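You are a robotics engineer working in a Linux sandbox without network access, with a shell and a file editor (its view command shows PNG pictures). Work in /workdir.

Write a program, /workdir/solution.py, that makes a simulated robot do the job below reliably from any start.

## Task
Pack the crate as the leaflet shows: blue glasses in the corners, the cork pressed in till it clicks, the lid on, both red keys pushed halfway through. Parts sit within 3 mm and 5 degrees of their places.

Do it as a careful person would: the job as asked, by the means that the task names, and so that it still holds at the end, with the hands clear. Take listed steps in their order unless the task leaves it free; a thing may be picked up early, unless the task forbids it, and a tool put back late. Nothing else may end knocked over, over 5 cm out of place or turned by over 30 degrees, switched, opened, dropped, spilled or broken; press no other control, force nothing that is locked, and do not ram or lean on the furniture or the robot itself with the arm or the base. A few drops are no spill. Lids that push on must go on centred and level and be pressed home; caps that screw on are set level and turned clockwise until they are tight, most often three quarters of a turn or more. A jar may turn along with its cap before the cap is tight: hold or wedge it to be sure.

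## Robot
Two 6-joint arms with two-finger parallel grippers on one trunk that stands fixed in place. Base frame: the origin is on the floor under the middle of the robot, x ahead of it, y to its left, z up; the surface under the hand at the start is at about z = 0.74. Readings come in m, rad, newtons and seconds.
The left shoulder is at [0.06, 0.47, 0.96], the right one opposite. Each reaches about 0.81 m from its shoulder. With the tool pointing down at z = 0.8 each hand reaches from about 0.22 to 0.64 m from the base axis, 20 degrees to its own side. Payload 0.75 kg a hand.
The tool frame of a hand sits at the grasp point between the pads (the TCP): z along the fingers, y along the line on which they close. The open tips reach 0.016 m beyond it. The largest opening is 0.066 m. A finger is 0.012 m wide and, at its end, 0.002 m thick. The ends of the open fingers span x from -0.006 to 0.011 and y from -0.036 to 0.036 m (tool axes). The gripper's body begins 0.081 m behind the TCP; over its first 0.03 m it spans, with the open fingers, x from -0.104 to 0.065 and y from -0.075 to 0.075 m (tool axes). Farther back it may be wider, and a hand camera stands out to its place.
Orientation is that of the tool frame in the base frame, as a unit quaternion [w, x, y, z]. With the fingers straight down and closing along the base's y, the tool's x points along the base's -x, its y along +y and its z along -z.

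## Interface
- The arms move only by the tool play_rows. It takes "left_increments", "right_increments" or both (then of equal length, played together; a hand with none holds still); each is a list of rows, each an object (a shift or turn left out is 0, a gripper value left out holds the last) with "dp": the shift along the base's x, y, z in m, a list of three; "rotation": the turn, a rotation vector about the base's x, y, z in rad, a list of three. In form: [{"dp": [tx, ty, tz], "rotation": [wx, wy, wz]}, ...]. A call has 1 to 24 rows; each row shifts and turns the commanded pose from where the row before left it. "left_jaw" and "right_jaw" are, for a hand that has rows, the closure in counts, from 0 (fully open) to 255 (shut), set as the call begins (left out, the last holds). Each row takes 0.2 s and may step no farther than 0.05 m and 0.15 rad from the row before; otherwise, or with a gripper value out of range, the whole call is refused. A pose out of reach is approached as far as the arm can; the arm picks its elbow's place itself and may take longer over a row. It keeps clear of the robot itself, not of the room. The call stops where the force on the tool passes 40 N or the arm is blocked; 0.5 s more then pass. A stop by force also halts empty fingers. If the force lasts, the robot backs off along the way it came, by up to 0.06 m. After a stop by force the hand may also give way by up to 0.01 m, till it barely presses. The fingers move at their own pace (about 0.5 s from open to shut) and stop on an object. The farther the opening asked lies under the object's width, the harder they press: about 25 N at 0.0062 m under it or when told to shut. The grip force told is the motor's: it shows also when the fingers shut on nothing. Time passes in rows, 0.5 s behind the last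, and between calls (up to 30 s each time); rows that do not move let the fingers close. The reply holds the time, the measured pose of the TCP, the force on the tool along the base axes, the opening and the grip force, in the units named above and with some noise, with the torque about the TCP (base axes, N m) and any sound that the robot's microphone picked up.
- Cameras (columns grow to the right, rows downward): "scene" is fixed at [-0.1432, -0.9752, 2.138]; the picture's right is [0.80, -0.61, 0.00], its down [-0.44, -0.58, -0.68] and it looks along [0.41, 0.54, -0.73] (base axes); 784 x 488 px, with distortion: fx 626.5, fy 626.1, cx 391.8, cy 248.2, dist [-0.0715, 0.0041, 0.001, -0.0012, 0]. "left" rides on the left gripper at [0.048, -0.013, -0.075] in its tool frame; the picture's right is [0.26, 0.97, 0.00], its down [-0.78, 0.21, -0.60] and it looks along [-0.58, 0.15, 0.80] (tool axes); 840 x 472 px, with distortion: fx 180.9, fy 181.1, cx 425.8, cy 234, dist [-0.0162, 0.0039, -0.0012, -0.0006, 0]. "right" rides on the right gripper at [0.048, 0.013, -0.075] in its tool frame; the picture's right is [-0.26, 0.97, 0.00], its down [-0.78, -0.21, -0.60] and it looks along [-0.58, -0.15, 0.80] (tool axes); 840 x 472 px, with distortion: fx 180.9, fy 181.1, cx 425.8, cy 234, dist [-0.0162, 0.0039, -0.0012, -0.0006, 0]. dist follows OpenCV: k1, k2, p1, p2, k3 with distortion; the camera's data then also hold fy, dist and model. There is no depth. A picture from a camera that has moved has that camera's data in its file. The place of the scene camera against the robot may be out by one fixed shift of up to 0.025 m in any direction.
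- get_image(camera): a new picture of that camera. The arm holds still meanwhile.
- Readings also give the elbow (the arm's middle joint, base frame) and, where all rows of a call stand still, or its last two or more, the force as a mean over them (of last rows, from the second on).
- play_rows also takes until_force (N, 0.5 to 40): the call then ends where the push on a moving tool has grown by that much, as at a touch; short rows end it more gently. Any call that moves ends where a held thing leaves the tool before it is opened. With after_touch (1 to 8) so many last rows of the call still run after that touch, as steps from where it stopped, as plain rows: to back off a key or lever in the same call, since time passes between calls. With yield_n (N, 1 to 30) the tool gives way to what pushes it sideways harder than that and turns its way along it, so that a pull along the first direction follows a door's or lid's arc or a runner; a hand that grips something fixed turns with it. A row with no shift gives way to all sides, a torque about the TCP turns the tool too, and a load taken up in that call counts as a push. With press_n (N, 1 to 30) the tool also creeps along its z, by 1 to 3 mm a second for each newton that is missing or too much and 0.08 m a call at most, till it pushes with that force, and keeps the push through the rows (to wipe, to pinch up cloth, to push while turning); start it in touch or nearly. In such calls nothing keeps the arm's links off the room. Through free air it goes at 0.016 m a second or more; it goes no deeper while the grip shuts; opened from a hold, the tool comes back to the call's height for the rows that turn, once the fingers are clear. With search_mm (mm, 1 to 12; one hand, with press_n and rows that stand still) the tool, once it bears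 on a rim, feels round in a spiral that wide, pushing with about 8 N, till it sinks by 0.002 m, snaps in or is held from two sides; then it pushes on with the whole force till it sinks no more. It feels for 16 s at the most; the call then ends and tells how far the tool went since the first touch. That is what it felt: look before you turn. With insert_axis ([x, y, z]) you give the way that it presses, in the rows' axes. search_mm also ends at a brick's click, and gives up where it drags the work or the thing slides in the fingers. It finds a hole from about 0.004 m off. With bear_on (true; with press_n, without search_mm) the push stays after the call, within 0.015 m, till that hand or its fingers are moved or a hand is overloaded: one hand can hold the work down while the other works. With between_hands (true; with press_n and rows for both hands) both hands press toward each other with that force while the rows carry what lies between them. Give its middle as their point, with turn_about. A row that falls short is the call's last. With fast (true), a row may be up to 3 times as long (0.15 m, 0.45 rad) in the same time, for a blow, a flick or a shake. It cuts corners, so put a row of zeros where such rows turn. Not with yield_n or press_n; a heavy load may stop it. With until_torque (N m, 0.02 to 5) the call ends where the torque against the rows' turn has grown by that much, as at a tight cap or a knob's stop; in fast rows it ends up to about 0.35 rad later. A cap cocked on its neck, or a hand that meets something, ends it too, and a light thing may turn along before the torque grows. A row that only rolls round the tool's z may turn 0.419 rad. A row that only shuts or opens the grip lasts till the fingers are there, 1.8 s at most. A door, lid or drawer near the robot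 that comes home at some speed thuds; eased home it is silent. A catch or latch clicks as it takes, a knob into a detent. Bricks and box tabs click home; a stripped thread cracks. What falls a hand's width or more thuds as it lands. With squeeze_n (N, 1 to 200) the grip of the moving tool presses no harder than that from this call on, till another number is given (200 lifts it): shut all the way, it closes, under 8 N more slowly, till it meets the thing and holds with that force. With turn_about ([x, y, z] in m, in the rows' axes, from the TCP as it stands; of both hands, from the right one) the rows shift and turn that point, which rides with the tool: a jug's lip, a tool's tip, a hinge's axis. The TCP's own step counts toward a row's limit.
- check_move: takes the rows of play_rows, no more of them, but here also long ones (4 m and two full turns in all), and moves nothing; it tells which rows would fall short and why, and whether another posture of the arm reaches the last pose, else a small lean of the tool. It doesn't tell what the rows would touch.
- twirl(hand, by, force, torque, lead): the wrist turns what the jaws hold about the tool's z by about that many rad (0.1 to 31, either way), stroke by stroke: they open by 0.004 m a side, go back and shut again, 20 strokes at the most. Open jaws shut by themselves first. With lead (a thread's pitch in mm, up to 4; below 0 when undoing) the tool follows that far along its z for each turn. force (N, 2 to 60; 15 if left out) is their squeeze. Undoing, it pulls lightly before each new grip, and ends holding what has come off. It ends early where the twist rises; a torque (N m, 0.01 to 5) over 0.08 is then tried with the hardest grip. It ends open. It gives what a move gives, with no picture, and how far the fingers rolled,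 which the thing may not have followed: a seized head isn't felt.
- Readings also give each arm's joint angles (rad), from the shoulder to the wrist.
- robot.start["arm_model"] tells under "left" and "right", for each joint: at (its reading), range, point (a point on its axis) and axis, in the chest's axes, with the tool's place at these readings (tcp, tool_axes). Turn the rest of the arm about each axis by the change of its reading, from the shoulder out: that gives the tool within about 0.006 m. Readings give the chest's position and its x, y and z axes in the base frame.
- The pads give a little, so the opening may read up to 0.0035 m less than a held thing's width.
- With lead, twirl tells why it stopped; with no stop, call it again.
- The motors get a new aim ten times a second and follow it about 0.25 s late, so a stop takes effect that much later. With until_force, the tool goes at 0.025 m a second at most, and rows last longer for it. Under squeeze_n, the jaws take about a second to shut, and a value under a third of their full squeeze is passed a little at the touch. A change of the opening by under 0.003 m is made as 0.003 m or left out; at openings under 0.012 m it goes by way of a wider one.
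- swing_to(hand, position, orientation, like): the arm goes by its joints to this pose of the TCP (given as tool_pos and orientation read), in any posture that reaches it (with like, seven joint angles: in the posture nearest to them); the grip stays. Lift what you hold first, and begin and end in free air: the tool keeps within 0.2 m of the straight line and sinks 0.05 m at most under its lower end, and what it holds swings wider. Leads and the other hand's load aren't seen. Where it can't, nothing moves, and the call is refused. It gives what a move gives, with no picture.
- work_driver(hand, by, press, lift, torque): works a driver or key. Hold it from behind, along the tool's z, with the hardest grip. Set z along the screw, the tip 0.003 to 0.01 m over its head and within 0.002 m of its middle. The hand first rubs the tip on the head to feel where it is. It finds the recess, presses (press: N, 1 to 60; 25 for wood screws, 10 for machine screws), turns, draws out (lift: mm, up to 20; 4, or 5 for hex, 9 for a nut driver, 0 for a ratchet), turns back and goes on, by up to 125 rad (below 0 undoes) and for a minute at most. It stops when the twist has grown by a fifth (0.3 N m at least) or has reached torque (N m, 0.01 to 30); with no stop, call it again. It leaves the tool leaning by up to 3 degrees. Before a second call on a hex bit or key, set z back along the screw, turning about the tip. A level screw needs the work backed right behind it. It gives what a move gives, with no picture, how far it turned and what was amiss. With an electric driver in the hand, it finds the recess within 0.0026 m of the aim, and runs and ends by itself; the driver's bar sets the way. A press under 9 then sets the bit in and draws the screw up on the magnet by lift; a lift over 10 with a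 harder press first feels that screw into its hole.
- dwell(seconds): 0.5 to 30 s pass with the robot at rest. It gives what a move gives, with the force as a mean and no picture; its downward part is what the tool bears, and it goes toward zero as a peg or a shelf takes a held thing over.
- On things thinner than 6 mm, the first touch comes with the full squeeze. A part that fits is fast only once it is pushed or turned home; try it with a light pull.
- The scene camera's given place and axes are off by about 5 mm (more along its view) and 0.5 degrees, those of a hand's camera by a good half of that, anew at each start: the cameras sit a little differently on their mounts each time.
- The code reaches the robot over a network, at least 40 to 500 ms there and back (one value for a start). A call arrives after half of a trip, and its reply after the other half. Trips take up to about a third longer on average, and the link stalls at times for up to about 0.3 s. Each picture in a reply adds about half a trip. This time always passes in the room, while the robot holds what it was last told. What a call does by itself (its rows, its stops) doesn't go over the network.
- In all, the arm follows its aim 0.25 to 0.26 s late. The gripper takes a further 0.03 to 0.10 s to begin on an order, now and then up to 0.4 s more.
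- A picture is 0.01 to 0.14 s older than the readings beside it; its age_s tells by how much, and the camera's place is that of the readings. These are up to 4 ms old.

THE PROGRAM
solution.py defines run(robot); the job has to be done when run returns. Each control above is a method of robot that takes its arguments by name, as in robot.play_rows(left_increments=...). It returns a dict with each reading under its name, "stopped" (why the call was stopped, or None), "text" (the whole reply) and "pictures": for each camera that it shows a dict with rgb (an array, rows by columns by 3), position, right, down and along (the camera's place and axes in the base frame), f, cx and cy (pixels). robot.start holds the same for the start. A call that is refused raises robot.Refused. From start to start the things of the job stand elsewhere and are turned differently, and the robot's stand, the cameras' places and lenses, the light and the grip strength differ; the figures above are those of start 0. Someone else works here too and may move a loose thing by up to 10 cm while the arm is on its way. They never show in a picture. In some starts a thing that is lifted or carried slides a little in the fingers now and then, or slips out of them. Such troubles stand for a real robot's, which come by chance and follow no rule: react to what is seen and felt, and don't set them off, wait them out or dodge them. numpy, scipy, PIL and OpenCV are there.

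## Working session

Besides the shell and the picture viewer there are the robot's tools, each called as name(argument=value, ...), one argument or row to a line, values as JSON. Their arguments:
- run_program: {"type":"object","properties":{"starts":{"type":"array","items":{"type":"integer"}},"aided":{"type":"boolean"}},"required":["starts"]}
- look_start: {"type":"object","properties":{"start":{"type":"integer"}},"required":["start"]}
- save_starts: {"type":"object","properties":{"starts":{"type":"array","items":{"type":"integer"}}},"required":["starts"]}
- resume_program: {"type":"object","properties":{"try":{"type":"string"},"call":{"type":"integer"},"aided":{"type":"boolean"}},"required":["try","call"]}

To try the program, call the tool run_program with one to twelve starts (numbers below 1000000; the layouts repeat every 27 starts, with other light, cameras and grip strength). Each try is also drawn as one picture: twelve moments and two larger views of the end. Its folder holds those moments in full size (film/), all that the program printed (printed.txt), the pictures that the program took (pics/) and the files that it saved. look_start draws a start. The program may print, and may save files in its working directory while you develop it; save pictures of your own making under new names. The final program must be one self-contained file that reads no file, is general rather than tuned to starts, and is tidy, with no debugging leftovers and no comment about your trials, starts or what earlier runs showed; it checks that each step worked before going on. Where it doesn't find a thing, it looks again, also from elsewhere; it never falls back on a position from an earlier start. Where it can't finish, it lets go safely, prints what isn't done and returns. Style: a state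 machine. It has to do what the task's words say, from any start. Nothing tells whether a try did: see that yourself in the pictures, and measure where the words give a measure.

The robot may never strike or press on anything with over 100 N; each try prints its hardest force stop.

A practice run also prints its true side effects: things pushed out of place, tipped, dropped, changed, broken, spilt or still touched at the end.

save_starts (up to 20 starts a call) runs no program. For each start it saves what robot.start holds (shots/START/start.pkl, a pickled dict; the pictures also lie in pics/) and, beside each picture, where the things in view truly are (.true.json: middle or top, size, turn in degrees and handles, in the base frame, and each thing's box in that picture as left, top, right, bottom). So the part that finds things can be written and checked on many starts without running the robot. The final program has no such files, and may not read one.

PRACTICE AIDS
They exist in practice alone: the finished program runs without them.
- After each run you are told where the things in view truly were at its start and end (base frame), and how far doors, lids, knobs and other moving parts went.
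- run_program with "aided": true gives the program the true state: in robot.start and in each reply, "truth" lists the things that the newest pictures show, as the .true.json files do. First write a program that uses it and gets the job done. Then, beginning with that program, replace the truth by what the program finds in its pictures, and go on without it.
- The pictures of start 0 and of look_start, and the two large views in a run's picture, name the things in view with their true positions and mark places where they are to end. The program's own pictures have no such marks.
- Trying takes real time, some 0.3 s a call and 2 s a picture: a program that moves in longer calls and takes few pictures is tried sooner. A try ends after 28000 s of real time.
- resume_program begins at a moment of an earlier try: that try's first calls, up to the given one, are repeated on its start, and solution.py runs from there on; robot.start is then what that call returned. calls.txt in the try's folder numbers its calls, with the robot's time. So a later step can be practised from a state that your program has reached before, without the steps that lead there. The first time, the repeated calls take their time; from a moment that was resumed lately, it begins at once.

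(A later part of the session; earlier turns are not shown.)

```bash
cd /workdir; cat src/a_head.py src/b_shape.py src/c_view.py
```

```text
"""Packs the crate of the cordial set as its leaflet shows."""
from collections import namedtuple
from copy import copy
from functools import cached_property, lru_cache
from itertools import chain, product

import cv2
import numpy as np
from scipy.optimize import least_squares
from scipy.spatial import ConvexHull, cKDTree
from scipy.spatial.transform import Rotation

MM = 1e-3
DEG = np.pi / 180
TABLE = 0.74
HANDS = ("left", "right")
EZ = np.array([0.0, 0.0, 1.0])


class Trouble(Exception):
    """A step did not work; the state machine decides what follows."""


# ---------------------------------------------------------------- geometry


def turn(vector):
    """Rotation matrix of a rotation vector."""
    return cv2.Rodrigues(np.asarray(vector, float))[0]


def turn_of(matrix):
    """Rotation vector of a rotation matrix."""
    return Rotation.from_matrix(matrix[:3, :3]).as_rotvec()


def frame(position=(0, 0, 0), rotation=None):
    pose = np.eye(4)
    pose[:3, 3] = position
    if rotation is not None:
        pose[:3, :3] = rotation
    return pose


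def flat(x, y, z=TABLE, yaw=0.0):
    """Pose of an upright thing."""
    return frame((x, y, z), turn(yaw * EZ))


def inverse(pose):
    back = pose[:3, :3].T
    return frame(-back @ pose[:3, 3], back)


def apply(pose, points):
    return np.asarray(points) @ pose[:3, :3].T + pose[:3, 3]


def nudge(step):
    """Pose of six numbers: a shift and a rotation vector."""
    return frame(step[:3], turn(step[3:6]))


def shifted(pose, shift):
    return frame(pose[:3, 3] + shift, pose[:3, :3])


def difference(pose, other):
    """Shift and turn, in the outer axes, that lead from `other` to `pose`."""
    return np.r_[pose[:3, 3] - other[:3, 3], turn_of(pose[:3, :3] @ other[:3, :3].T)]


def stepped(pose, step):
    """The pose after a shift and a turn about its own origin, in the outer axes."""
    return frame(pose[:3, 3] + step[:3], turn(step[3:6]) @ pose[:3, :3])


def yaw_of(pose):
    return np.arctan2(pose[1, 0], pose[0, 0])


def tilt_of(pose):
    return np.arccos(np.clip(pose[2, 2], -1, 1))


def wrap(angle, period=2 * np.pi):
    return (angle + period / 2) % period - period / 2


def unit(vector):
    return vector / np.maximum(np.linalg.norm(vector, axis=-1, keepdims=True), 1e-12)


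def size(vector):
    return float(np.linalg.norm(vector))
# ---------------------------------------------------------------- shapes


def box(xs, ys, zs):
    return np.array(list(product(xs, ys, zs)), float)


def loop(points):
    return [(a, b) for a, b in zip(points, [*points[1:], points[0]])]


def rectangle(x, y, z, centre=(0, 0)):
    return [(centre[0] + a * x, centre[1] + b * y, z) for a, b in ((1, 1), (-1, 1), (-1, -1), (1, -1))]


def circle(radius, z, count=24):
    angles = np.arange(count) * 2 * np.pi / count
    return np.c_[radius * np.cos(angles), radius * np.sin(angles), np.full(count, z)]


def stack(*loops):
    """The edges of a solid through loops with equally many corners."""
    return [edge for points in loops for edge in loop(points)] + [pair for a, b in zip(loops, loops[1:]) for pair in zip(a, b)]


class Shape:
    """A rigid thing, given in millimetres: convex solids, and the edges that show in a picture."""

    def __init__(self, solids, edges=(), opaque=True):
        self.corners = [np.array(solid, float) * MM for solid in solids]
        self.hulls = [ConvexHull(corners) for corners in self.corners]
        faces = [np.unique(hull.equations.round(7), axis=0) for hull in self.hulls]
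        most = max(len(f) for f in faces)
        self.faces = np.array([f[np.arange(most) % len(f)] for f in faces])
        self.edges = np.array(edges, float).reshape(-1, 2, 3) * MM
        self.opaque = opaque
        self.vertices = np.concatenate(self.corners)
        self.low, self.high = self.vertices.min(0), self.vertices.max(0)
        self.middle = (self.low + self.high) / 2
        self.radius = np.linalg.norm(self.vertices - self.middle, axis=1).max()

    def outline(self, eye):
        """The edges to look for from a point of view."""
        return self.edges

    def hides(self, eye, points, margin):
        """Which of the points are out of sight behind the solids, grown by the margin."""
        rays, middle = points - eye, self.middle - eye
        nearest = (rays @ middle / (rays * rays).sum(1)).clip(0, 1)
        close = np.linalg.norm(nearest[:, None] * rays - middle, axis=1) < self.radius + abs(margin)
        if close.any():
            normals, offsets = self.faces[..., :3], self.faces[..., 3]
            start = normals @ eye + offsets - margin
            slope = (rays[close] @ normals.reshape(-1, 3).T).reshape(-1, *start.shape)
            crossing = -start / np.where(np.abs(slope) < 1e-12, 1e-12, slope)
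            entry = np.where(slope < 0, crossing, 0).max(2).clip(0)
            leave = np.where(slope >= 0, crossing, 1).min(2).clip(max=1)
            close[close] = (entry < leave).any(1)
        return close

    def distance(self, points):
        """A lower bound of each point's distance from the solids; negative inside."""
        heights = (points @ self.faces[..., :3].reshape(-1, 3).T).reshape(len(points), *self.faces.shape[:2])
        return (heights + self.faces[..., 3]).max(2).min(1)

    @cached_property
    def wire(self):
        """Points every few millimetres along the creases of the solids."""
        points = [self.vertices]
        for hull in self.hulls:
            for face, (corners, beside) in enumerate(zip(hull.simplices, hull.neighbors)):
                for k, other in enumerate(beside):
                    if other > face and hull.equations[face, :3] @ hull.equations[other, :3] < 0.99:
                        a, b = hull.points[np.delete(corners, k)]
                        points.append(np.linspace(a, b, int(size(b - a) / (5 * MM)) + 2)[1:-1])
        points = np.concatenate(points)
        return points[np.unique((points / (2 * MM)).round(), axis=0, return_index=True)[1]]

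    @cached_property
    def cloud(self):
        """Points spread through the solids, and points spread round them."""
        random = np.random.default_rng(0)
        inner = random.uniform(self.low, self.high, (3000, 3))
        rim = 4 * MM + 0.15 * self.radius
        outer = random.uniform(self.low - rim, self.high + rim, (600, 3))
        return inner[self.distance(inner) < -0.5 * MM][:70], outer[self.distance(outer) > 0]


class Round(Shape):
    """A thing turned on a lathe: runs of (radius, height) that each make a convex solid, and rings."""

    def __init__(self, runs, rings, opaque=True):
        solids = [np.concatenate([circle(*point, 12) for point in run]) for run in runs]
        super().__init__(solids, [edge for ring in rings for edge in loop(circle(*ring))], opaque)
        self.flanks = np.array([pair for run in runs for pair in zip(run, run[1:])], float) * MM

    def outline(self, eye):
        radii, heights = self.flanks[..., 0], self.flanks[..., 1]
        taper = (radii[:, 1] - radii[:, 0]) / (heights[:, 1] - heights[:, 0])
        cosine = (radii[:, 0] + taper * (eye[2] - heights[:, 0])) / max(size(eye[:2]), 1e-6)
        radii = radii * (abs(cosine) < 1)[:, None]
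        sides = []
        for sign in (-1, 1):
            angle = (np.arctan2(eye[1], eye[0]) + sign * np.arccos(cosine.clip(-1, 1)))[:, None]
            sides.append(np.dstack([radii * np.cos(angle), radii * np.sin(angle), np.where(radii > 0, heights, self.middle[2])]))
        return np.concatenate([self.edges, *sides])
# ---------------------------------------------------------------- pictures


Tint = namedtuple("Tint", "hue width saturation value")


class Picture:
    """Colours, and the fields that are worked out from them."""

    def __init__(self, colour):
        self.colour = colour

    def sample(self, pixels, image=None):
        """Colours at an array of rows by columns of pixels."""
        pixels = pixels.astype(np.float32)
        image = self.colour if image is None else image
        return cv2.remap(image, pixels[..., 0], pixels[..., 1], cv2.INTER_LINEAR, borderMode=cv2.BORDER_REPLICATE)

    @lru_cache(maxsize=8)
    def stain(self, tint):
        """How much each pixel has a tint, from 0 to 1."""
        hue, saturation, value = cv2.split(cv2.cvtColor(self.colour, cv2.COLOR_RGB2HSV))
        match = np.minimum.reduce([(tint.width - abs(wrap(hue - tint.hue, 360))) / (0.4 * tint.width),
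                                   (saturation - tint.saturation) / 0.12, (value - tint.value) / 0.04])
        return (match + 0.5).clip(0, 1).astype(np.float32)

    @lru_cache(maxsize=22)
    def grain(self, blur):
        """The direction of the picture's edges as a doubled angle, blurred."""
        if blur:
            return cv2.GaussianBlur(self.grain(0), (0, 0), blur) * max(1.0, 0.8 * blur)
        level = cv2.transform(self.colour, np.array([[1 / 3, 1 / 3, 1 / 3, 0.12]]))
        dx, dy = (cv2.Sobel(self.colour, -1, *order, scale=1 / 8) for order in ((1, 0), (0, 1)))
        xx, yy, xy = (cv2.transform(both, np.ones((1, 3))) for both in (dx * dx, dy * dy, dx * dy))
        return np.dstack([xx - yy, 2 * xy]) / (xx + yy + (0.05 * level) ** 2)[..., None]


class View(Picture):
    """A picture with its lens. `pose` is the camera's place, as well as it is known."""

    def __init__(self, data):
        self.rgb = np.asarray(data["rgb"])
        self.focal = np.array([data["f"], data.get("fy", data["f"])], float)
        self.centre = np.array([data["cx"], data["cy"]], float)
        self.lens = np.array(data.get("dist", np.zeros(5)), float)
        u, _, v = np.linalg.svd(np.array([data["right"], data["down"], data["along"]], float).T)
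        self.pose = frame(data["position"], u @ v)
        self.limits = np.array(self.rgb.shape[1::-1]) - 1
        self.screens = []

    @property
    @lru_cache(maxsize=6)
    def colour(self):
        """The picture scaled so that the room's grey is neutral and 0.5 bright."""
        colour = self.rgb.astype(np.float32)
        few = colour[::6, ::6].reshape(-1, 3)
        grey = np.ones(3)
        for spread in (0.3, 0.2, 0.12):
            scaled = few / grey * grey.mean()
            top = scaled.max(1) + 1
            plain = scaled[top - scaled.min(1) < spread * top]
            if len(plain) > 50:
                light = plain.sum(1)
                low, high = np.percentile(light, (60, 90))
                grey = plain[(light >= low) & (light <= high)].mean(0) * grey / grey.mean()
        return cv2.GaussianBlur(colour * (0.5 / grey).astype(np.float32), (0, 0), 0.6)

    def project(self, points):
        """Pixels of points given in the camera's axes."""
        depth = np.maximum(points[..., 2], 1e-4)
        x, y = (points[..., 0] / depth).clip(-4, 4), (points[..., 1] / depth).clip(-4, 4)
        k1, k2, p1, p2, k3 = self.lens.tolist()
        r2 = x * x + y * y
        radial = 1 + r2 * (k1 + r2 * (k2 + r2 * k3))
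        u = x * radial + 2 * p1 * x * y + p2 * (r2 + 2 * x * x)
        v = y * radial + p1 * (r2 + 2 * y * y) + 2 * p2 * x * y
        return np.stack([u * float(self.focal[0]) + float(self.centre[0]), v * float(self.focal[1]) + float(self.centre[1])], -1)

    def shows(self, points, others=()):
        """Which points, in the camera's axes, lie in the picture and not behind the hands or other shapes."""
        pixels = self.project(points)
        good = (points[:, 2] > 0.01) & (pixels >= 3).all(1) & (pixels <= self.limits - 3).all(1)
        for shapes, margin in ((self.screens, 1.2 * MM), (others, -0.25 * MM)):
            for shape, pose in shapes:
                back = inverse(pose)
                good[good] = ~shape.hides(back[:3, 3], apply(back, points[good]), margin)
        return good


class Trace:
    """Points along the visible edges of a shape in one view, and the picture's edges near them."""

    def __init__(self, view, shape, seen, others=(), spacing=5.0):
        """`seen` is the shape's pose in the camera's axes; `others` are shapes with such poses."""
        self.view, self.shape = view, shape
        eye = inverse(seen)[:3, 3]
        edges = shape.outline(eye)
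        lengths = np.linalg.norm(edges[:, 1] - edges[:, 0], axis=1)
        ranges = np.linalg.norm(edges.mean(1) - eye, axis=1)
        counts = np.clip(np.round(lengths / ranges * view.focal[0] / spacing), lengths > 0, 40).astype(int)
        index = np.repeat(np.arange(len(edges)), counts)
        share = (np.arange(len(index)) - (np.cumsum(counts) - counts)[index] + 0.5) / counts[index]
        points = edges[index, 0] + share[:, None] * (edges[index, 1] - edges[index, 0])
        good = view.shows(apply(seen, points), others)
        if shape.opaque:
            good[good] = ~shape.hides(eye, points[good], -0.25 * MM)
        self.index, self.share, self.points = index[good], share[good], points[good]
        self.ahead = self.points + 0.5 * MM * unit(edges[self.index, 1] - edges[self.index, 0])
        self.count = len(self.points)

    def locate(self, seen):
        self.origin = self.view.project(apply(seen, self.points))
        self.tangent = unit(self.view.project(apply(seen, self.ahead)) - self.origin)
        self.normal = self.tangent[:, ::-1] * (1, -1)

    def scores(self, poses, blur):
        """How well the picture's edges run along the points, for many poses at once."""
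        pixels = self.view.project(spread_out(poses, np.r_[self.points, self.ahead]))
        origin = pixels[:, :self.count]
        along = unit(pixels[:, self.count:] - origin)
        grain = self.view.sample(origin, self.view.grain(blur))
        match = grain[..., 0] * (along[..., 1] ** 2 - along[..., 0] ** 2) - grain[..., 1] * 2 * along[..., 0] * along[..., 1]
        return (match.clip(-0.2, 0.8) * ((origin > 0) & (origin < self.view.limits)).all(2)).mean(1)

    def search(self, seen, reach):
        """Finds the steps of colour that lie across each point, within reach."""
        self.locate(seen)
        offsets = np.arange(-reach - 1.5, reach + 1.6, 0.5)
        line = self.origin[:, None] + offsets[:, None] * self.normal[:, None]
        profile = sum(self.view.sample(line + k * self.tangent[:, None]) for k in (-1.5, -0.5, 0.5, 1.5)) / 4
        slope = np.linalg.norm(profile[:, 2:] - profile[:, :-2], axis=2)
        before, here, after = slope[:, :-2], slope[:, 1:-1], slope[:, 2:]
        strength = here / (profile[:, 2:-2].mean(2) + 0.12)
        strength = np.where((here >= before) & (here > after), strength**2 / (strength**2 + 0.07**2), 0)
        spots = offsets[2:-2] + 0.25 * (before - after) / np.minimum(before - 2 * here + after, -1e-9)
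        best = np.argsort(-strength, axis=1)[:, :6]
        self.spots = np.take_along_axis(spots, best, 1).clip(-reach - 1, reach + 1)
        self.strength = np.take_along_axis(strength, best, 1)
        self.strength[self.strength < 0.08] = 0
        self.weight = np.ones(self.count)
        for a, b in cKDTree(self.origin).query_pairs(3.5):
            gap = abs((self.origin[a] - self.origin[b]) @ self.normal[a])
            if self.index[a] != self.index[b] and 0.4 < gap < 2.2 and abs(self.tangent[a] @ self.tangent[b]) > 0.9:
                self.weight[[a, b]] = 0.15

    def offsets(self, seen):
        return ((self.view.project(apply(seen, self.points)) - self.origin) * self.normal).sum(1)

    def pull(self, offsets, width):
        """For each point, how far the likely step lies from it, and how sure that is."""
        gaps = self.spots - offsets[:, None]
        odds = self.strength * np.exp(-0.5 * (gaps / width) ** 2)
        total = odds.sum(1)
        return (odds * gaps).sum(1) / (total + 1e-9), self.weight * total / (total + 0.15)


class Patch:
    """Points that should have a shape's tint in one view, and points round it that should not."""

    def __init__(self, view, shape, tint, seen, others=()):
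        self.view, self.image = view, view.stain(tint)
        inner, outer = shape.cloud
        eye = inverse(seen)[:3, 3]
        outer = outer[~shape.hides(eye, eye + 3 * (outer - eye), 0.006 * size(eye))][:70]
        self.inner, self.outer = (points[view.shows(apply(seen, points), others)] for points in (inner, outer))
        self.share = len(self.inner) / len(inner)

    def means(self, poses):
        """The mean tint inside and outside, for many poses at once."""
        return [self.view.sample(self.view.project(spread_out(poses, points)), self.image).mean(1)
                if len(points) > 3 else np.zeros(len(poses)) for points in (self.inner, self.outer)]


def spread_out(poses, points):
    """The points under each of many poses."""
    return (points @ poses[:, :3, :3].transpose(0, 2, 1) + poses[:, None, :3, 3]).astype(np.float32)


def hunt(sights, spread, tint=None, count=500):
    """Searches for the six numbers x at which shapes best match pictures; gives a few, best first.

    A sight is (view, shape, outer, inner, others): the shape's pose in the camera's axes is outer x inner.
    """
    random = np.random.default_rng(count)
    traces = [(Trace(view, shape, outer @ inner, others, 9.0), outer, inner) for view, shape, outer, inner, others in sights]
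    traces = [entry for entry in traces if entry[0].count >= 3]
    patches = [(Patch(view, shape, tint, outer @ inner, others), outer, inner) for view, shape, outer, inner, others in sights if tint]
    steps = random.normal(size=(2 * count, 6)) * spread
    steps[0] = 0
    for blur, shrink, colour in ((4, 0.35, 0.6), (2.5, 0.17, 0.4), (1.6, 0.08, 0.3), (1.1, 0, 0.2)):
        moves = np.tile(np.eye(4), (len(steps), 1, 1))
        moves[:, :3, :3], moves[:, :3, 3] = Rotation.from_rotvec(steps[:, 3:]).as_matrix(), steps[:, :3]
        score = -0.002 * ((steps / spread) ** 2).sum(1)
        for trace, outer, inner in traces:
            score += trace.scores(outer @ moves @ inner, blur) * trace.count / sum(t.count for t, _, _ in traces)
        for patch, outer, inner in patches:
            inside, outside = patch.means(outer @ moves @ inner)
            score += colour * (inside - 0.7 * outside) * patch.share / (sum(p.share for p, _, _ in patches) + 1e-6)
        best = steps[np.argsort(-score)[:count // 20]]
        steps = np.r_[best, best[random.integers(len(best), size=count)] + random.normal(size=(count, 6)) * spread * shrink]
    return best


class Fit:
    """Fits numbers, each with a prior spread about zero, so that shapes lie on a picture's edges.

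    `scene(x)` lists (view, shape, pose in that camera's axes, other shapes that may hide it).
    """

    def __init__(self, scene, spread, start=None):
        self.scene, self.spread = scene, np.array(spread, float)
        self.x = np.zeros(len(self.spread)) if start is None else np.array(start, float)
        self.support, self.count, self.supports = 0.0, 0, []
        self.covariance = np.diag(self.spread**2)

    def refine(self, reaches=(6, 3)):
        for reach in reaches:
            parts = self.scene(self.x)
            traces = [Trace(view, shape, seen, others) for view, shape, seen, others in parts]
            used = [k for k, trace in enumerate(traces) if trace.count >= 3]
            if not used:
                self.support, self.count, self.supports, self.traces = 0.0, 0, [0.0] * len(parts), traces
                return self
            for k in used:
                traces[k].search(parts[k][2], reach)

            def offsets(x):
                now = self.scene(x)
                return [traces[k].offsets(now[k][2]) for k in used]

            base = np.concatenate(offsets(self.x))
            slopes = np.array([(np.concatenate(offsets(self.x + step)) - base) * 100 for step in np.diag(self.spread) / 100]).T
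            for width in np.geomspace(max(reach / 2, 0.8), max(reach / 8, 0.6), 7):
                pulls = [traces[k].pull(offset, width) for k, offset in zip(used, offsets(self.x))]
                gaps, weights = (np.concatenate(part) for part in zip(*pulls))
                weighted = slopes.T * weights / (1.5 * width) ** 2
                normal = weighted @ slopes + np.eye(len(self.x))
                self.x = self.x + self.spread * np.linalg.solve(normal, weighted @ gaps - self.x / self.spread)
        self.covariance = np.linalg.inv(normal) * np.outer(self.spread, self.spread)
        self.supports = [0.0] * len(parts)
        for k, (_, weight) in zip(used, pulls):
            self.supports[k] = weight.sum() / traces[k].weight.sum()
        self.traces, self.count = traces, len(weights)
        self.support = weights.sum() / sum(traces[k].weight.sum() for k in used)
        return self
```

```bash
cd /workdir; cat src/d_models.py src/f_calib.py; cat src/i_scout.py
```

```text
# ---------------------------------------------------------------- the things, in millimetres

FLOOR, WALL_TOP, POST_SHOULDER, LID_TOP, POST_TOP = 7.5, 51.0, 81.0, 89.0, 115.7
PITCH, TENON, CORK_SEAT = 55.0, 94.5, 49.2
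BOARD, RAIL_TOP, RACK_SLOTS, TRAY_FLOOR = 8.0, 22.7, -11.6 + 34 * np.arange(4), 4.0


def crate_shape():
    """Origin under its middle; the posts stand on its y axis."""
    wall, chamfer, hole = WALL_TOP, POST_TOP - 4.2, 106.3
    solids = [box((-90, 90), (-90, 90), (0, FLOOR))]
    edges = stack(rectangle(90, 90, 0), rectangle(90, 90, wall)) + stack(rectangle(81, 81, FLOOR), rectangle(81, 81, wall))
    for a, b in product((-1, 1), repeat=2):
        for at in (b * PITCH / 2 - 1.9, b * PITCH / 2 + 1.9):
            edges += [((81 * a, at, 10), (81 * a, at, 46)), ((at, 81 * a, 10), (at, 81 * a, 46))]
        near, far = (30 * a, 90 * b), (30 * a, 99 * b)
        edges += loop([(*far, 0), (*far, POST_SHOULDER), (*near, POST_SHOULDER), (*near, wall)])[:3]
        for y in (90 * b, 99 * b):
            edges += [((15 * a, y, POST_SHOULDER), (30 * a, y, POST_SHOULDER)), ((15 * a, y, POST_SHOULDER), (15 * a, y, chamfer))]
    for b in (-1, 1):
        post, top = (90 * b, 99 * b), rectangle(13, 2.5, POST_TOP, (0, TENON * b))
        solids += [box((-90, 90), (81 * b, 90 * b), (0, wall)), box((81 * b, 90 * b), (-90, 90), (0, wall)),
                   box((-30, 30), post, (0, POST_SHOULDER)), box((-15, 15), post, (0, LID_TOP)),
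                   box((-15, -6.4), post, (0, chamfer)), box((6.4, 15), post, (0, chamfer)),
                   [*box((-15, 15), post, (hole, chamfer)), *top]]
        edges += loop(top) + [((-30, 99 * b, 0), (30, 99 * b, 0))]
        for y in post:
            edges += loop([(-6.4, y, LID_TOP), (6.4, y, LID_TOP), (6.4, y, hole), (-6.4, y, hole)]) + [((-15, y, chamfer), (15, y, chamfer))]
    return Shape(solids, edges)


def divider_shape(slots_up):
    """Origin under its middle; it runs along its y axis."""
    half = [(23.8, 42), (25.7, 35), (25.7, 20.5), (29.3, 20.5), (29.3, 35), (31.2, 42), (81.5, 42), (84, 35), (84, 7), (81.5, 0)]
    profile = [(y, z if slots_up else 42 - z) for y, z in half + [(-y, z) for y, z in half[::-1]]]
    faces = [[(x, y, z) for y, z in profile] for x in (-1.5, 1.5)]
    return Shape([faces[0] + faces[1]], loop(faces[0]) + loop(faces[1]))


def rack_shape():
    """Origin under the middle of its board; the rails run along its y axis."""
    solids, edges = [box((-103.5, 103.5), (-109, 109), (0, BOARD))], stack(rectangle(103.5, 109, 0), rectangle(103.5, 109, BOARD))
    for x, b in product(RACK_SLOTS, (-1, 1)):
        solids.append(box((x + 2.4 * b, x + 8 * b), (-70, 70), (BOARD, RAIL_TOP)))
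        edges += loop(rectangle(2.8, 70, RAIL_TOP, (x + 5.2 * b, 0))) + [((x + 8 * b, -70, BOARD), (x + 8 * b, 70, BOARD))]
    return Shape(solids, edges)


def lid_shape():
    """Origin under its middle; the slots lie on its y axis."""
    edges = stack(rectangle(90.2, 112.2, 0), rectangle(90.2, 112.2, 7.8)) + stack(rectangle(49.8, 8.8, 8), rectangle(49.6, 8.6, 33.6))
    for b in (-1, 1):
        edges += loop(rectangle(15.8, 5.2, 7.8, (0, TENON * b)))
    return Shape([box((-90, 90), (-112, 112), (0, 7.8)), box((-49.6, 49.6), (-8.6, 8.6), (0, 33.6))], edges)


def key_shape():
    """Origin at its middle; it runs along its y axis."""
    loops = [[(a * x, y, b * z) for a, b in ((1, 1), (-1, 1), (-1, -1), (1, -1))]
             for x, y, z in ((4, -27, 6), (6, -20, 8), (6, 20, 8), (4, 27, 6))]
    return Shape([np.concatenate(loops)], stack(*loops))


def leaflet_shape():
    """Origin at the middle of its foot; it leans back along its x axis."""
    sheet = [(height * np.sin(0.5), y, 1 + height * np.cos(0.5)) for y, height in ((-210, 0), (210, 0), (210, 297), (-210, 297))]
    return Shape([sheet + [(145, y, z) for y in (-210, 210) for z in (0, 260)]], loop(sheet))


def joined(parts):
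    """One shape of several, each with a pose."""
    return Shape([apply(pose, corners) / MM for shape, pose in parts for corners in shape.corners],
                 np.concatenate([apply(pose, shape.edges) / MM for shape, pose in parts]))


CRATE, RACK, LID, KEY, LEAFLET = crate_shape(), rack_shape(), lid_shape(), key_shape(), leaflet_shape()
STAND = Shape([box((80, 183), (-620, 620), (0, 96))])  # the front of the block that carries the arms
TRAY = Shape([box((70 * a, 73 * a), (-140, 140), (0, 12)) for a in (-1, 1)] + [box((-73, 73), (137 * a, 140 * a), (0, 12)) for a in (-1, 1)]
             + [box((-73, 73), (-140, 140), (0, TRAY_FLOOR))])
SLOTS_UP, SLOTS_DOWN = divider_shape(True), divider_shape(False)
FLASK = Round([[(23.3, 0), (23.3, 34.5), (12.4, 46)], [(12.4, 46), (12.4, 57.2)]], [(23.3, 0), (23.3, 34.5), (12.4, 57.2), (9.4, 57.2)])
CORKED = Round([[(23.3, 0), (23.3, 34.5), (12.4, 46)], [(12.4, 46), (12.4, 69.2)]], [(23.3, 0), (23.3, 34.5), (12.4, 57.2), (12.4, 69.2)])
CORK_RUNS = [(7.2, 0), (8.6, 8)], [(12.4, 8), (12.4, 20)]
CORK, CORK_PLUG, CORK_HEAD = Round(CORK_RUNS, [(7.2, 0), (12.4, 8), (12.4, 20)]), Round(CORK_RUNS[:1], []), Round(CORK_RUNS[1:], [])
GLASS = Round([[(18, 0), (21.2, 70)]], [(21.2, 70), (18.9, 70), (15, 7.8), (18, 0)], opaque=False)

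FINGER_POINTS = np.array([
    (10.8, -0.3, 14.8), (-1.1, -0.4, 15.1), (-23.7, 5.7, -48.4), (8.5, 1.8, 14.7), (19.3, 24.2, -38.4), (2.3, 1.5, -2.5),
    (-16.6, 6.6, -56.0), (10.4, 5.6, -43.8), (15.0, 7.1, -56.0), (18.8, 7.8, -59.0), (18.8, 7.8, -70.4), (19.2, 25.9, -59.1),
    (19.0, 26.1, -70.4), (-18.1, 7.1, -60.0), (-18.1, 7.0, -70.5), (12.0, 7.6, -62.3), (0.2, 7.4, -62.3), (-11.4, 7.2, -62.3)])
KNUCKLE = np.array([(24 + 6.5 * np.cos(a), y, -52.5 + 7 * np.sin(a)) for a in np.arange(10) * np.pi / 5 for y in (7, 26.5)])
BLADE = np.array([*box((-1.5, 11), (0, 2), (15.5,)), (21.5, 5, -38), (21.5, 25, -38), (-26, 6, -50), *box((-32,), (9, 26), (-52,)),
                  *box((-22, 21), (8, 26), (-72,))])
PAD = np.array([5, 0, 12]) * MM
HAND_BODY = Shape([box((-24, 18), (-76, 76), (-98, -70)), box((-42, 31), (-25, 25), (-145, -90)), box((18, 66), (-24, 24), (-94, -71)),
                   [*box((-112, -42), (-23, 23), (-140,)), (-112, 23, -100), (-112, -23, -100), *box((-100, -58), (-23, 23), (-94,))],
                   box((-36, 36), (-36, 36), (-225, -145))])


def both_fingers(points, opening):
    """The points of the finger on the +y side, and their mirror image, at an opening in metres."""
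    points = np.asarray(points, float) + (0, opening / MM / 2, 0)
    return [points, points * (1, -1, 1)]


def finger_marks(points=FINGER_POINTS):
    """The fingers' edges and screw holes that their own camera sees."""
    edges = [points[[a, b]] for a, b in ((0, 1), (1, 2), (3, 4), (5, 6), (5, 7), (6, 8), (9, 10), (11, 12), (13, 14))]
    return edges + [edge for centre in points[15:] for edge in loop(centre + circle(1.15, 0, 6)[:, [0, 2, 1]])]


@lru_cache(maxsize=None)
def fingers(millimetres):
    """Both fingers at an opening, as solids."""
    return Shape(both_fingers(BLADE, millimetres * MM) + both_fingers(KNUCKLE, millimetres * MM))


def marked_fingers(opening, points=FINGER_POINTS):
    """Both fingers at an opening, with the marks by which the camera's mounting is measured."""
    solids = both_fingers(KNUCKLE * (0.95, 1, 1), opening) + both_fingers(box((-17, 19), (8.6, 25), (-70, -60)), opening)
    return Shape(solids, np.concatenate(both_fingers(finger_marks(points), opening)))
# ---------------------------------------------------------------- calibration

Sighting = namedtuple("Sighting", "arm joints seen root landmark")


def refit(sights, spread, starts, reaches=(6, 3, 2.5)):
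    """The best edge fit of a hunt's sights from several starting points."""
    def scene(x):
        return [(view, shape, outer @ nudge(x) @ inner, others) for view, shape, outer, inner, others in sights]
    fits = [Fit(scene, spread, start).refine(reaches[:-1]) for start in starts]
    return max(fits, key=lambda fit: fit.support).refine(reaches[-1:])


def measure_mount(arm, views):
    """Finds where the camera truly sits on the gripper, from the fingers in its pictures."""
    shape = marked_fingers(arm.opening)
    for view in views:
        view.screens = []
    sights = [(view, shape, inverse(arm.mount), np.eye(4), ()) for view in views]
    spread = np.r_[[3 * MM] * 3, [0.25 * DEG] * 3]
    fit = refit(sights, spread, hunt(sights, spread)[[0, 4, 12]])
    if fit.support > 0.45:
        lopsided = np.array([0.25 * MM, -0.35 * MM * arm.side, 0, -0.05 * DEG * arm.side, -0.2 * DEG, 0])
        arm.mount = nudge(lopsided) @ inverse(nudge(fit.x)) @ arm.mount
    return fit


class Calibration:
    """Finds both arms' joint offsets from their pictures of things that stand level and still."""

    SPREAD = np.r_[np.array([1, 1, 1, 4, 4, 4]) * DEG, [10 * MM] * 3]

    def __init__(self, arms):
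        self.arms, self.sightings, self.landmarks = arms, [], []

    def locate(self, view, shape, pose, spread, tint=None, others=()):
        """A sighting's numbers: the shape's pose in the camera's axes, and the root of its weight."""
        pivot = inverse(view.arm.mount)
        sights = [(view, shape, pivot, inverse(view.pose @ pivot) @ pose, others)]
        fit = refit(sights, 2 * spread + np.r_[[4 * MM] * 3, [2 * DEG] * 3], hunt(sights, spread, tint)[[0, 8]])
        floor = np.diag(np.r_[[0.4 * MM] * 3, [0.1 * DEG] * 3] ** 2)
        root = np.linalg.cholesky(np.linalg.inv(fit.covariance + floor)).T
        return nudge(fit.x) @ sights[0][3], root, fit

    def add(self, view, seen, root):
        """Enters a sighting of the newest landmark."""
        self.sightings.append(Sighting(view.arm, view.joints, seen, root, len(self.landmarks) - 1))
        self.solve()

    def solve(self):
        arms = list(self.arms)

        def places(x):
            return [stepped(pose, [*step[:2], 0, 0, 0, step[2]]) for pose, step in zip(self.landmarks, x[18:].reshape(-1, 3))]

        def misses(x):
            poses = places(x)
            errors = {arm: x[9 * k:9 * k + 9] for k, arm in enumerate(arms)}
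            gaps = [s.root @ difference(inverse(s.arm.pose_at(s.joints, errors[s.arm])) @ poses[s.landmark] @ inverse(s.seen), np.eye(4))
                    for s in self.sightings]
            return np.r_[np.ravel(gaps), x[:18] / np.tile(self.SPREAD, 2), x[18:]]

        start = np.r_[arms[0].errors, arms[1].errors, np.zeros(3 * len(self.landmarks))]
        result = least_squares(misses, start, x_scale=0.01, loss="soft_l1", f_scale=2.0, max_nfev=15)
        self.landmarks = places(result.x)
        for k, arm in enumerate(arms):
            arm.errors = result.x[9 * k:9 * k + 9]
# ---------------------------------------------------------------- finding things

OUTLOOKS = ((0.6, 0.38), (0.33, 0.34), (0.33, 0.06), (0.55, 0.05))
RACKED = [(kind, frame((x * MM, 0, BOARD * MM))) for kind, x in zip([Kinds.slots_up] * 2 + [Kinds.slots_down] * 2, RACK_SLOTS)]


def levelled(pose):
    return flat(*pose[:2, 3], TABLE, yaw_of(pose))


def settled(pose):
    """The pose turned so that the axis which is most nearly plumb is plumb."""
    axis = pose[:3, abs(pose[2, :3]).argmax()]
    return stepped(pose, np.r_[0, 0, 0, np.arccos(min(abs(axis[2]), 1)) * unit(np.cross(axis * axis[2], EZ))])


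class Scout:
    """Calibrates the arms, finds the things and keeps their poses up to date."""

    def __init__(self, pilot):
        self.pilot, self.arms, self.world = pilot, pilot.arms, pilot.world
        self.calibration = None
        self.effort = 0  # the more searches have failed, the more spots are tried, and the less proof will do

    def look_over(self, arm, turned=0.0):
        """Views of an arm's half of the table."""
        return [view for x, y in OUTLOOKS for view in self.pilot.look_at(arm, (x, y * arm.side, TABLE), 0.28, turned * arm.side)]

    def look_round(self, arm, point, turned):
        """Views of the table round a point."""
        if size((point - arm.shoulder)[:2]) > 0.72:
            return []
        target = np.array([*point[:2], TABLE]) + 0.05 * about_z(arm.heading(point))[:, 0]
        return [view for aside in (-30 * DEG, 30 * DEG) for view in self.pilot.look_at(arm, target, 0.28, turned + aside)]

    # -- calibration

    def survey(self, turned):
        """Measures both arms' errors against the crate, and enters the crate, the rack and the leaflet. Gives the views."""
        self.world.things, self.calibration, views = self.world.all(Kinds.stand), Calibration(self.arms), []
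        for arm in self.arms:
            own = self.look_over(arm, turned)
            measure_mount(arm, own)
            own = [arm.place_view(view, view.joints, view.opening) for view in own]
            matches = self.world.candidates(Kinds.crate, Chart(own, TABLE + 23 * MM), own, 3, (), rough=True)
            note("crate", arm.hand, np.array([m.support * 100 for m in matches]))
            if not matches or matches[0].support < 0.6:
                raise Trouble("the crate is not in sight")
            pose, view = matches[0].pose, matches[0].views[0]
            if not self.calibration.landmarks:
                self.calibration.landmarks.append(nearest_alike(Kinds.crate, levelled(pose), np.eye(4)))
            self.sight(view, nearest_alike(Kinds.crate, pose, self.calibration.landmarks[0]), 0.3)
            tour = self.tour(arm, ((35, -30, 0), (35, 60, 20), (-35, 30, 0), (-35, -70, -20)))
            if len(tour) < 2:
                raise Trouble("the crate has been moved")
            views += own + tour
        if not (self.tour(self.arms[0], ((0, 0, 0),)) or self.tour(self.arms[0], ((20, 30, 0),))):
            raise Trouble("the crate has been moved")
        views = [view.arm.place_view(view, view.joints, view.opening) for view in views]
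        self.world.add(Kinds.crate, self.calibration.landmarks[0])
        rack = self.world.add(Kinds.rack, flat(0, 0))
        for kind, slot in RACKED:
            self.world.add(kind, slot, rack)
        if not self.refind(rack, views):
            raise Trouble("the rack is not in sight")
        self.find_leaflet(views)
        return views

    def sight(self, view, pose, doubt):
        """Adds a view of the crate near a pose to the calibration, if it shows there."""
        seen, root, fit = self.calibration.locate(view, CRATE, pose, doubt * np.r_[[5 * MM] * 3, [1.5 * DEG] * 3])
        note("sight", round(fit.support, 2), fit.x[:3] / MM, fit.x[3:] / DEG)
        if fit.support > 0.64:
            self.calibration.add(view, seen, root)
        return fit.support > 0.64

    def tour(self, arm, angles):
        """Sights the crate from several sides; gives the views that showed it."""
        views = []
        for angle in angles:
            pose = self.calibration.landmarks[-1]
            views += [view for view in self.pilot.look_at(arm, pose[:3, 3] + 0.04 * EZ, 0.22, *np.array(angle) * DEG) if self.sight(view, pose, 1.0)]
        return views

    def recalibrate(self, crate):
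        """Refines the arms' errors with the empty crate at a new place."""
        self.calibration.landmarks.append(crate.pose)
        for arm in self.arms:
            self.tour(arm, ((0, 0, 0), (30, 50, 0)))
        crate.put(self.calibration.landmarks[-1])

    # -- searching

    def find_leaflet(self, views):
        spread = np.array([25 * MM, 35 * MM, 1 * MM, 0.2 * DEG, 1 * DEG, 4 * DEG])
        x, y = self.world.one(Kinds.crate).pose[:2, 3]
        matches = [self.world.match(Kinds.leaflet, flat(x + 0.2, y + aside), views, spread, self.world.things, 6) for aside in (-0.1, 0, 0.07, 0.14, 0.21)]
        match = max(matches, key=merit)
        note("leaflet", round(match.support, 2), match.pose[:3, 3] / MM)
        if match.support > 0.5:
            self.world.add(Kinds.leaflet, match.pose)

    def find_tray(self):
        """Enters the tray, if the glasses stand in two rows of four."""
        points = np.array([thing.middle[:2] for thing in self.world.all(Kinds.blue, Kinds.orange)], np.float32)
        if len(points) > 5:
            middle, sides, angle = cv2.minAreaRect(points)
            if size(np.sort(sides) - (0.066, 0.198)) < 0.02:
                self.world.add(Kinds.tray, flat(*middle, yaw=(angle + 90 * (sides[0] > sides[1])) * DEG))

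    def refind(self, thing, views):
        """Searches the views for the crate or the rack, with what sits in it."""
        group, kind = self.world.whole(thing)
        others = [other for other in self.world.apart_from(thing) if other.parent is not thing]
        level = 16 if thing.kind is Kinds.rack else LID_TOP if group[-1].kind is Kinds.lid else WALL_TOP
        matches = self.world.candidates(kind, Chart(views, TABLE + level * MM), views, 3, others)
        note("refind", kind.name, np.array([m.support * 100 for m in matches[:5]]), matches and matches[0].pose[:3, 3] / MM)
        if matches and matches[0].support > 0.56:
            thing.put(nearest_alike(kind, levelled(matches[0].pose), thing.pose))
            return True
        return False

    def enter(self, kind, places, matches, hints=()):
        """Enters things of a kind where the matches are convincing, as long as the places lack some. Less will do at a hinted pose."""
        need = max(kind.proof[0] - min(0.03 * self.effort, 0.1), 0.42)
        for match in sorted(matches, key=merit, reverse=True):
            middle = apply(match.pose, kind.shape.middle)
            known = [thing for thing in self.world.things if thing.kind not in (Kinds.rack, Kinds.tray)]
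            expected = any(size(apply(hint, kind.shape.middle) - middle) < 6 * MM for hint in hints)
            if (kind in self.world.missing(places) and match.support > need - 0.1 and kind.tinted(match)
                    and all(thing.shape.distance(apply(inverse(thing.pose), [middle]))[0] > 3 * MM for thing in known)
                    and self.world.evidence(kind, match) > (0.4 if expected else need)):
                thing = self.world.add(kind, match.pose)
                thing.put(squared(kind, match.pose), self.world.under(middle))
                thing.astray = not expected
                note("found", kind.name, round(match.support, 2), round(match.tint, 2), middle / MM, round(tilt_of(match.pose) / DEG), expected)

    def take_stock(self, views):
        """Checks the things that the views should show; forgets those that have gone, and finds the crate and the rack anew."""
        def in_sight(thing):
            others = self.world.apart_from(*self.world.whole(thing)[0])
            return any(size(thing.middle - view.pose[:3, 3]) < 0.36 and shown(view, thing.shape, thing.pose, others) > 0.4 for view in views)

        loose = [thing for thing in self.world.apart_from(*self.world.all(Kinds.stand, Kinds.tray, Kinds.leaflet)) if not (thing.place or thing.tight or thing.parent in self.arms)]
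        gone = [thing for thing in loose if in_sight(thing) and not self.track(thing, views, 1.5)]
        for thing in gone:
            if thing.kind not in (Kinds.crate, Kinds.rack):
                self.world.forget(thing)
        for thing in self.world.all(Kinds.crate, Kinds.rack):
            if thing in gone:
                self.refind(thing, views)

    def find_missing(self, places, views):
        """Looks for a thing for each place that has none yet."""
        chart, crate, rack = Chart(views), self.world.one(Kinds.crate), self.world.one(Kinds.rack)
        for kind, count in self.world.missing(places).items():
            hints = [crate.pose @ places[0].pose] * (places[0].kind is kind) + [rack.pose @ slot for other, slot in RACKED if other is kind]
            matches = [self.world.match(kind, hint, views, kind.spread, self.world.things) for hint in hints]
            if kind in (Kinds.slots_up, Kinds.slots_down) and kind in self.world.lost:
                matches += self.world.dropped(kind, views)
            self.enter(kind, places, matches, hints)
            if kind in self.world.missing(places):
                self.enter(kind, places, self.world.candidates(kind, chart, views, count + 4 + 2 * self.effort, self.world.things))
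        if not self.world.all(Kinds.tray):
            self.find_tray()

    def find_fallen(self, places, views):
        """Looks for missing things in any pose: on the table, and on top of the crate."""
        top = LID_TOP if any(lid.place for lid in self.world.all(Kinds.lid)) else WALL_TOP
        charts = [Chart(views, TABLE + (ground + 16) * MM) for ground in (0, top) if self.world.missing(places)]
        for kind, count in self.world.missing(places).items():
            self.enter(kind, places, [match for chart in charts for match in self.world.fallen(kind, chart, views, count + 2 + self.effort)])

    # -- measuring

    def track(self, thing, views, doubt=1.0):
        """Brings a thing's pose up to date; tells whether it is still there."""
        thing = thing.parent if thing.tight else thing
        group, kind = self.world.whole(thing)
        tipped = is_tipped(thing.pose)
        turns = [4 * DEG] * 3 if tipped else [kind.wobble / 2] * 2 + [2 * DEG if kind.period else 0.1 * DEG]
        spread = doubt * np.array([3.5 * MM, 3.5 * MM, (2.5 if tipped else 1.5) * MM, *turns])
        unsure = tipped or kind.rests[1:] and thing.parent is not self.world.one(Kinds.crate)
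        others = self.world.apart_from(*group)
        if kind.shape is CORK:
            matches = self.world.tumbled(thing, views, spread, others)
        else:
            matches = [self.world.match(kind, pose, views, spread, others) for pose in (kind.guesses(thing.pose) if unsure else [thing.pose])]
        match = max(matches, key=lambda match: merit(match) + 0.03 * (match.pose[:3, 2] @ thing.pose[:3, 2] > 0.9))
        note("  track", kind.name, *[round(m.support, 2) for m in matches], "tint", round(match.tint, 2), match.count, difference(match.pose, thing.pose) / U)
        tint = 0.72 if kind.shape is CORK else 0.2 if match.support > 0.55 else 0.45
        if match.support < (0.56 if kind.shape.radius > 0.05 else 0.42) or match.tint < tint:
            return False
        pose = squared(kind, match.pose)
        lies_flat = thing.kind is Kinds.key and size(difference(settled(pose), pose)[3:]) < 5 * DEG
        thing.put(settled(pose) if lies_flat else pose, thing.parent)
        return True

    def compare(self, thing, views, pivot, spread):
        """Fits a thing and the crate at once. Gives the crate's pose as the first view has it, or None if the thing does not show."""
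        crate = self.world.one(Kinds.crate)
        group, whole = self.world.whole(crate, thing)
        loose = [other for other in self.world.apart_from(thing, *group) if other.parent is crate]
        centre, pose = frame(crate.middle), thing.pose
        shift = np.array([2 * MM, 2 * MM, 1.5 * MM, 0.4 * DEG, 0.4 * DEG, 0.7 * DEG])
        hiding, about = [in_view(view, loose) for view in views], inverse(centre) @ crate.pose

        def poses(x):
            return pivot @ nudge(x[:6]) @ inverse(pivot) @ pose, centre @ nudge(x[6:12]) @ about

        def scene(x):
            mine, its = poses(x)
            parts = []
            for k, view in enumerate(views):
                back = inverse(centre @ nudge(x[12:] * k) @ inverse(centre) @ view.pose)
                a, b = (thing.shape, back @ mine), (whole.shape, back @ its)
                parts += [(view, *a, [b] + hiding[k]), (view, *b, [a] + hiding[k])]
            return parts

        def hunted(x, scale):
            """The numbers with those of the thing replaced by the outcome of a search."""
            sights = [(view, shape, seen @ inverse(pose) @ pivot, inverse(pivot) @ pose, others) for view, shape, seen, others in scene(x)[::2]]
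            return np.r_[hunt(sights, scale * spread, thing.kind.tint, 300)[0], x[6:]]

        start = np.zeros(18)
        its = [(view, shape, seen @ inverse(about), about, others) for view, shape, seen, others in scene(start)[1::2]]
        each = [hunt([sight], shift, None, 200)[0] for sight in its]
        apart, together = np.r_[start[:6], each[0], each[0] - each[-1]], np.r_[start[:6], hunt(its, shift, None, 150)[0], start[12:]]
        spreads = np.r_[1.5 * spread, 1.5 * shift, shift]
        fits = [Fit(scene, spreads, x).refine((3, 2)) for x in (start, hunted(apart, np.array([0.7, 0.5, 0.6, 0.3, 0.15, 0.2])), hunted(together, 1))]
        fit = max(fits, key=lambda fit: sum(fit.supports) - 0.03 * (fit is fits[-1])).refine((2,))
        counts = np.array([trace.count for trace in fit.traces]).reshape(-1, 2) + 1e-6
        supports = (np.reshape(fit.supports, (-1, 2)) * counts).sum(0) / counts.sum(0)
        note("  compare", *["%d/%d" % (100 * s, t.count) for s, t in zip(fit.supports, fit.traces)], *(fit.x.reshape(3, 6) / np.repeat([MM, DEG], 3)))
        if supports[1] < 0.52:
            raise Trouble("the crate is not where it was")
        if supports[0] < 0.5:
            return None
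        found, seen = poses(fit.x)
        crate.put(levelled(seen))
        thing.put(found if thing.parent in self.arms else crate.pose @ inverse(seen) @ found, thing.parent)
        return seen
```

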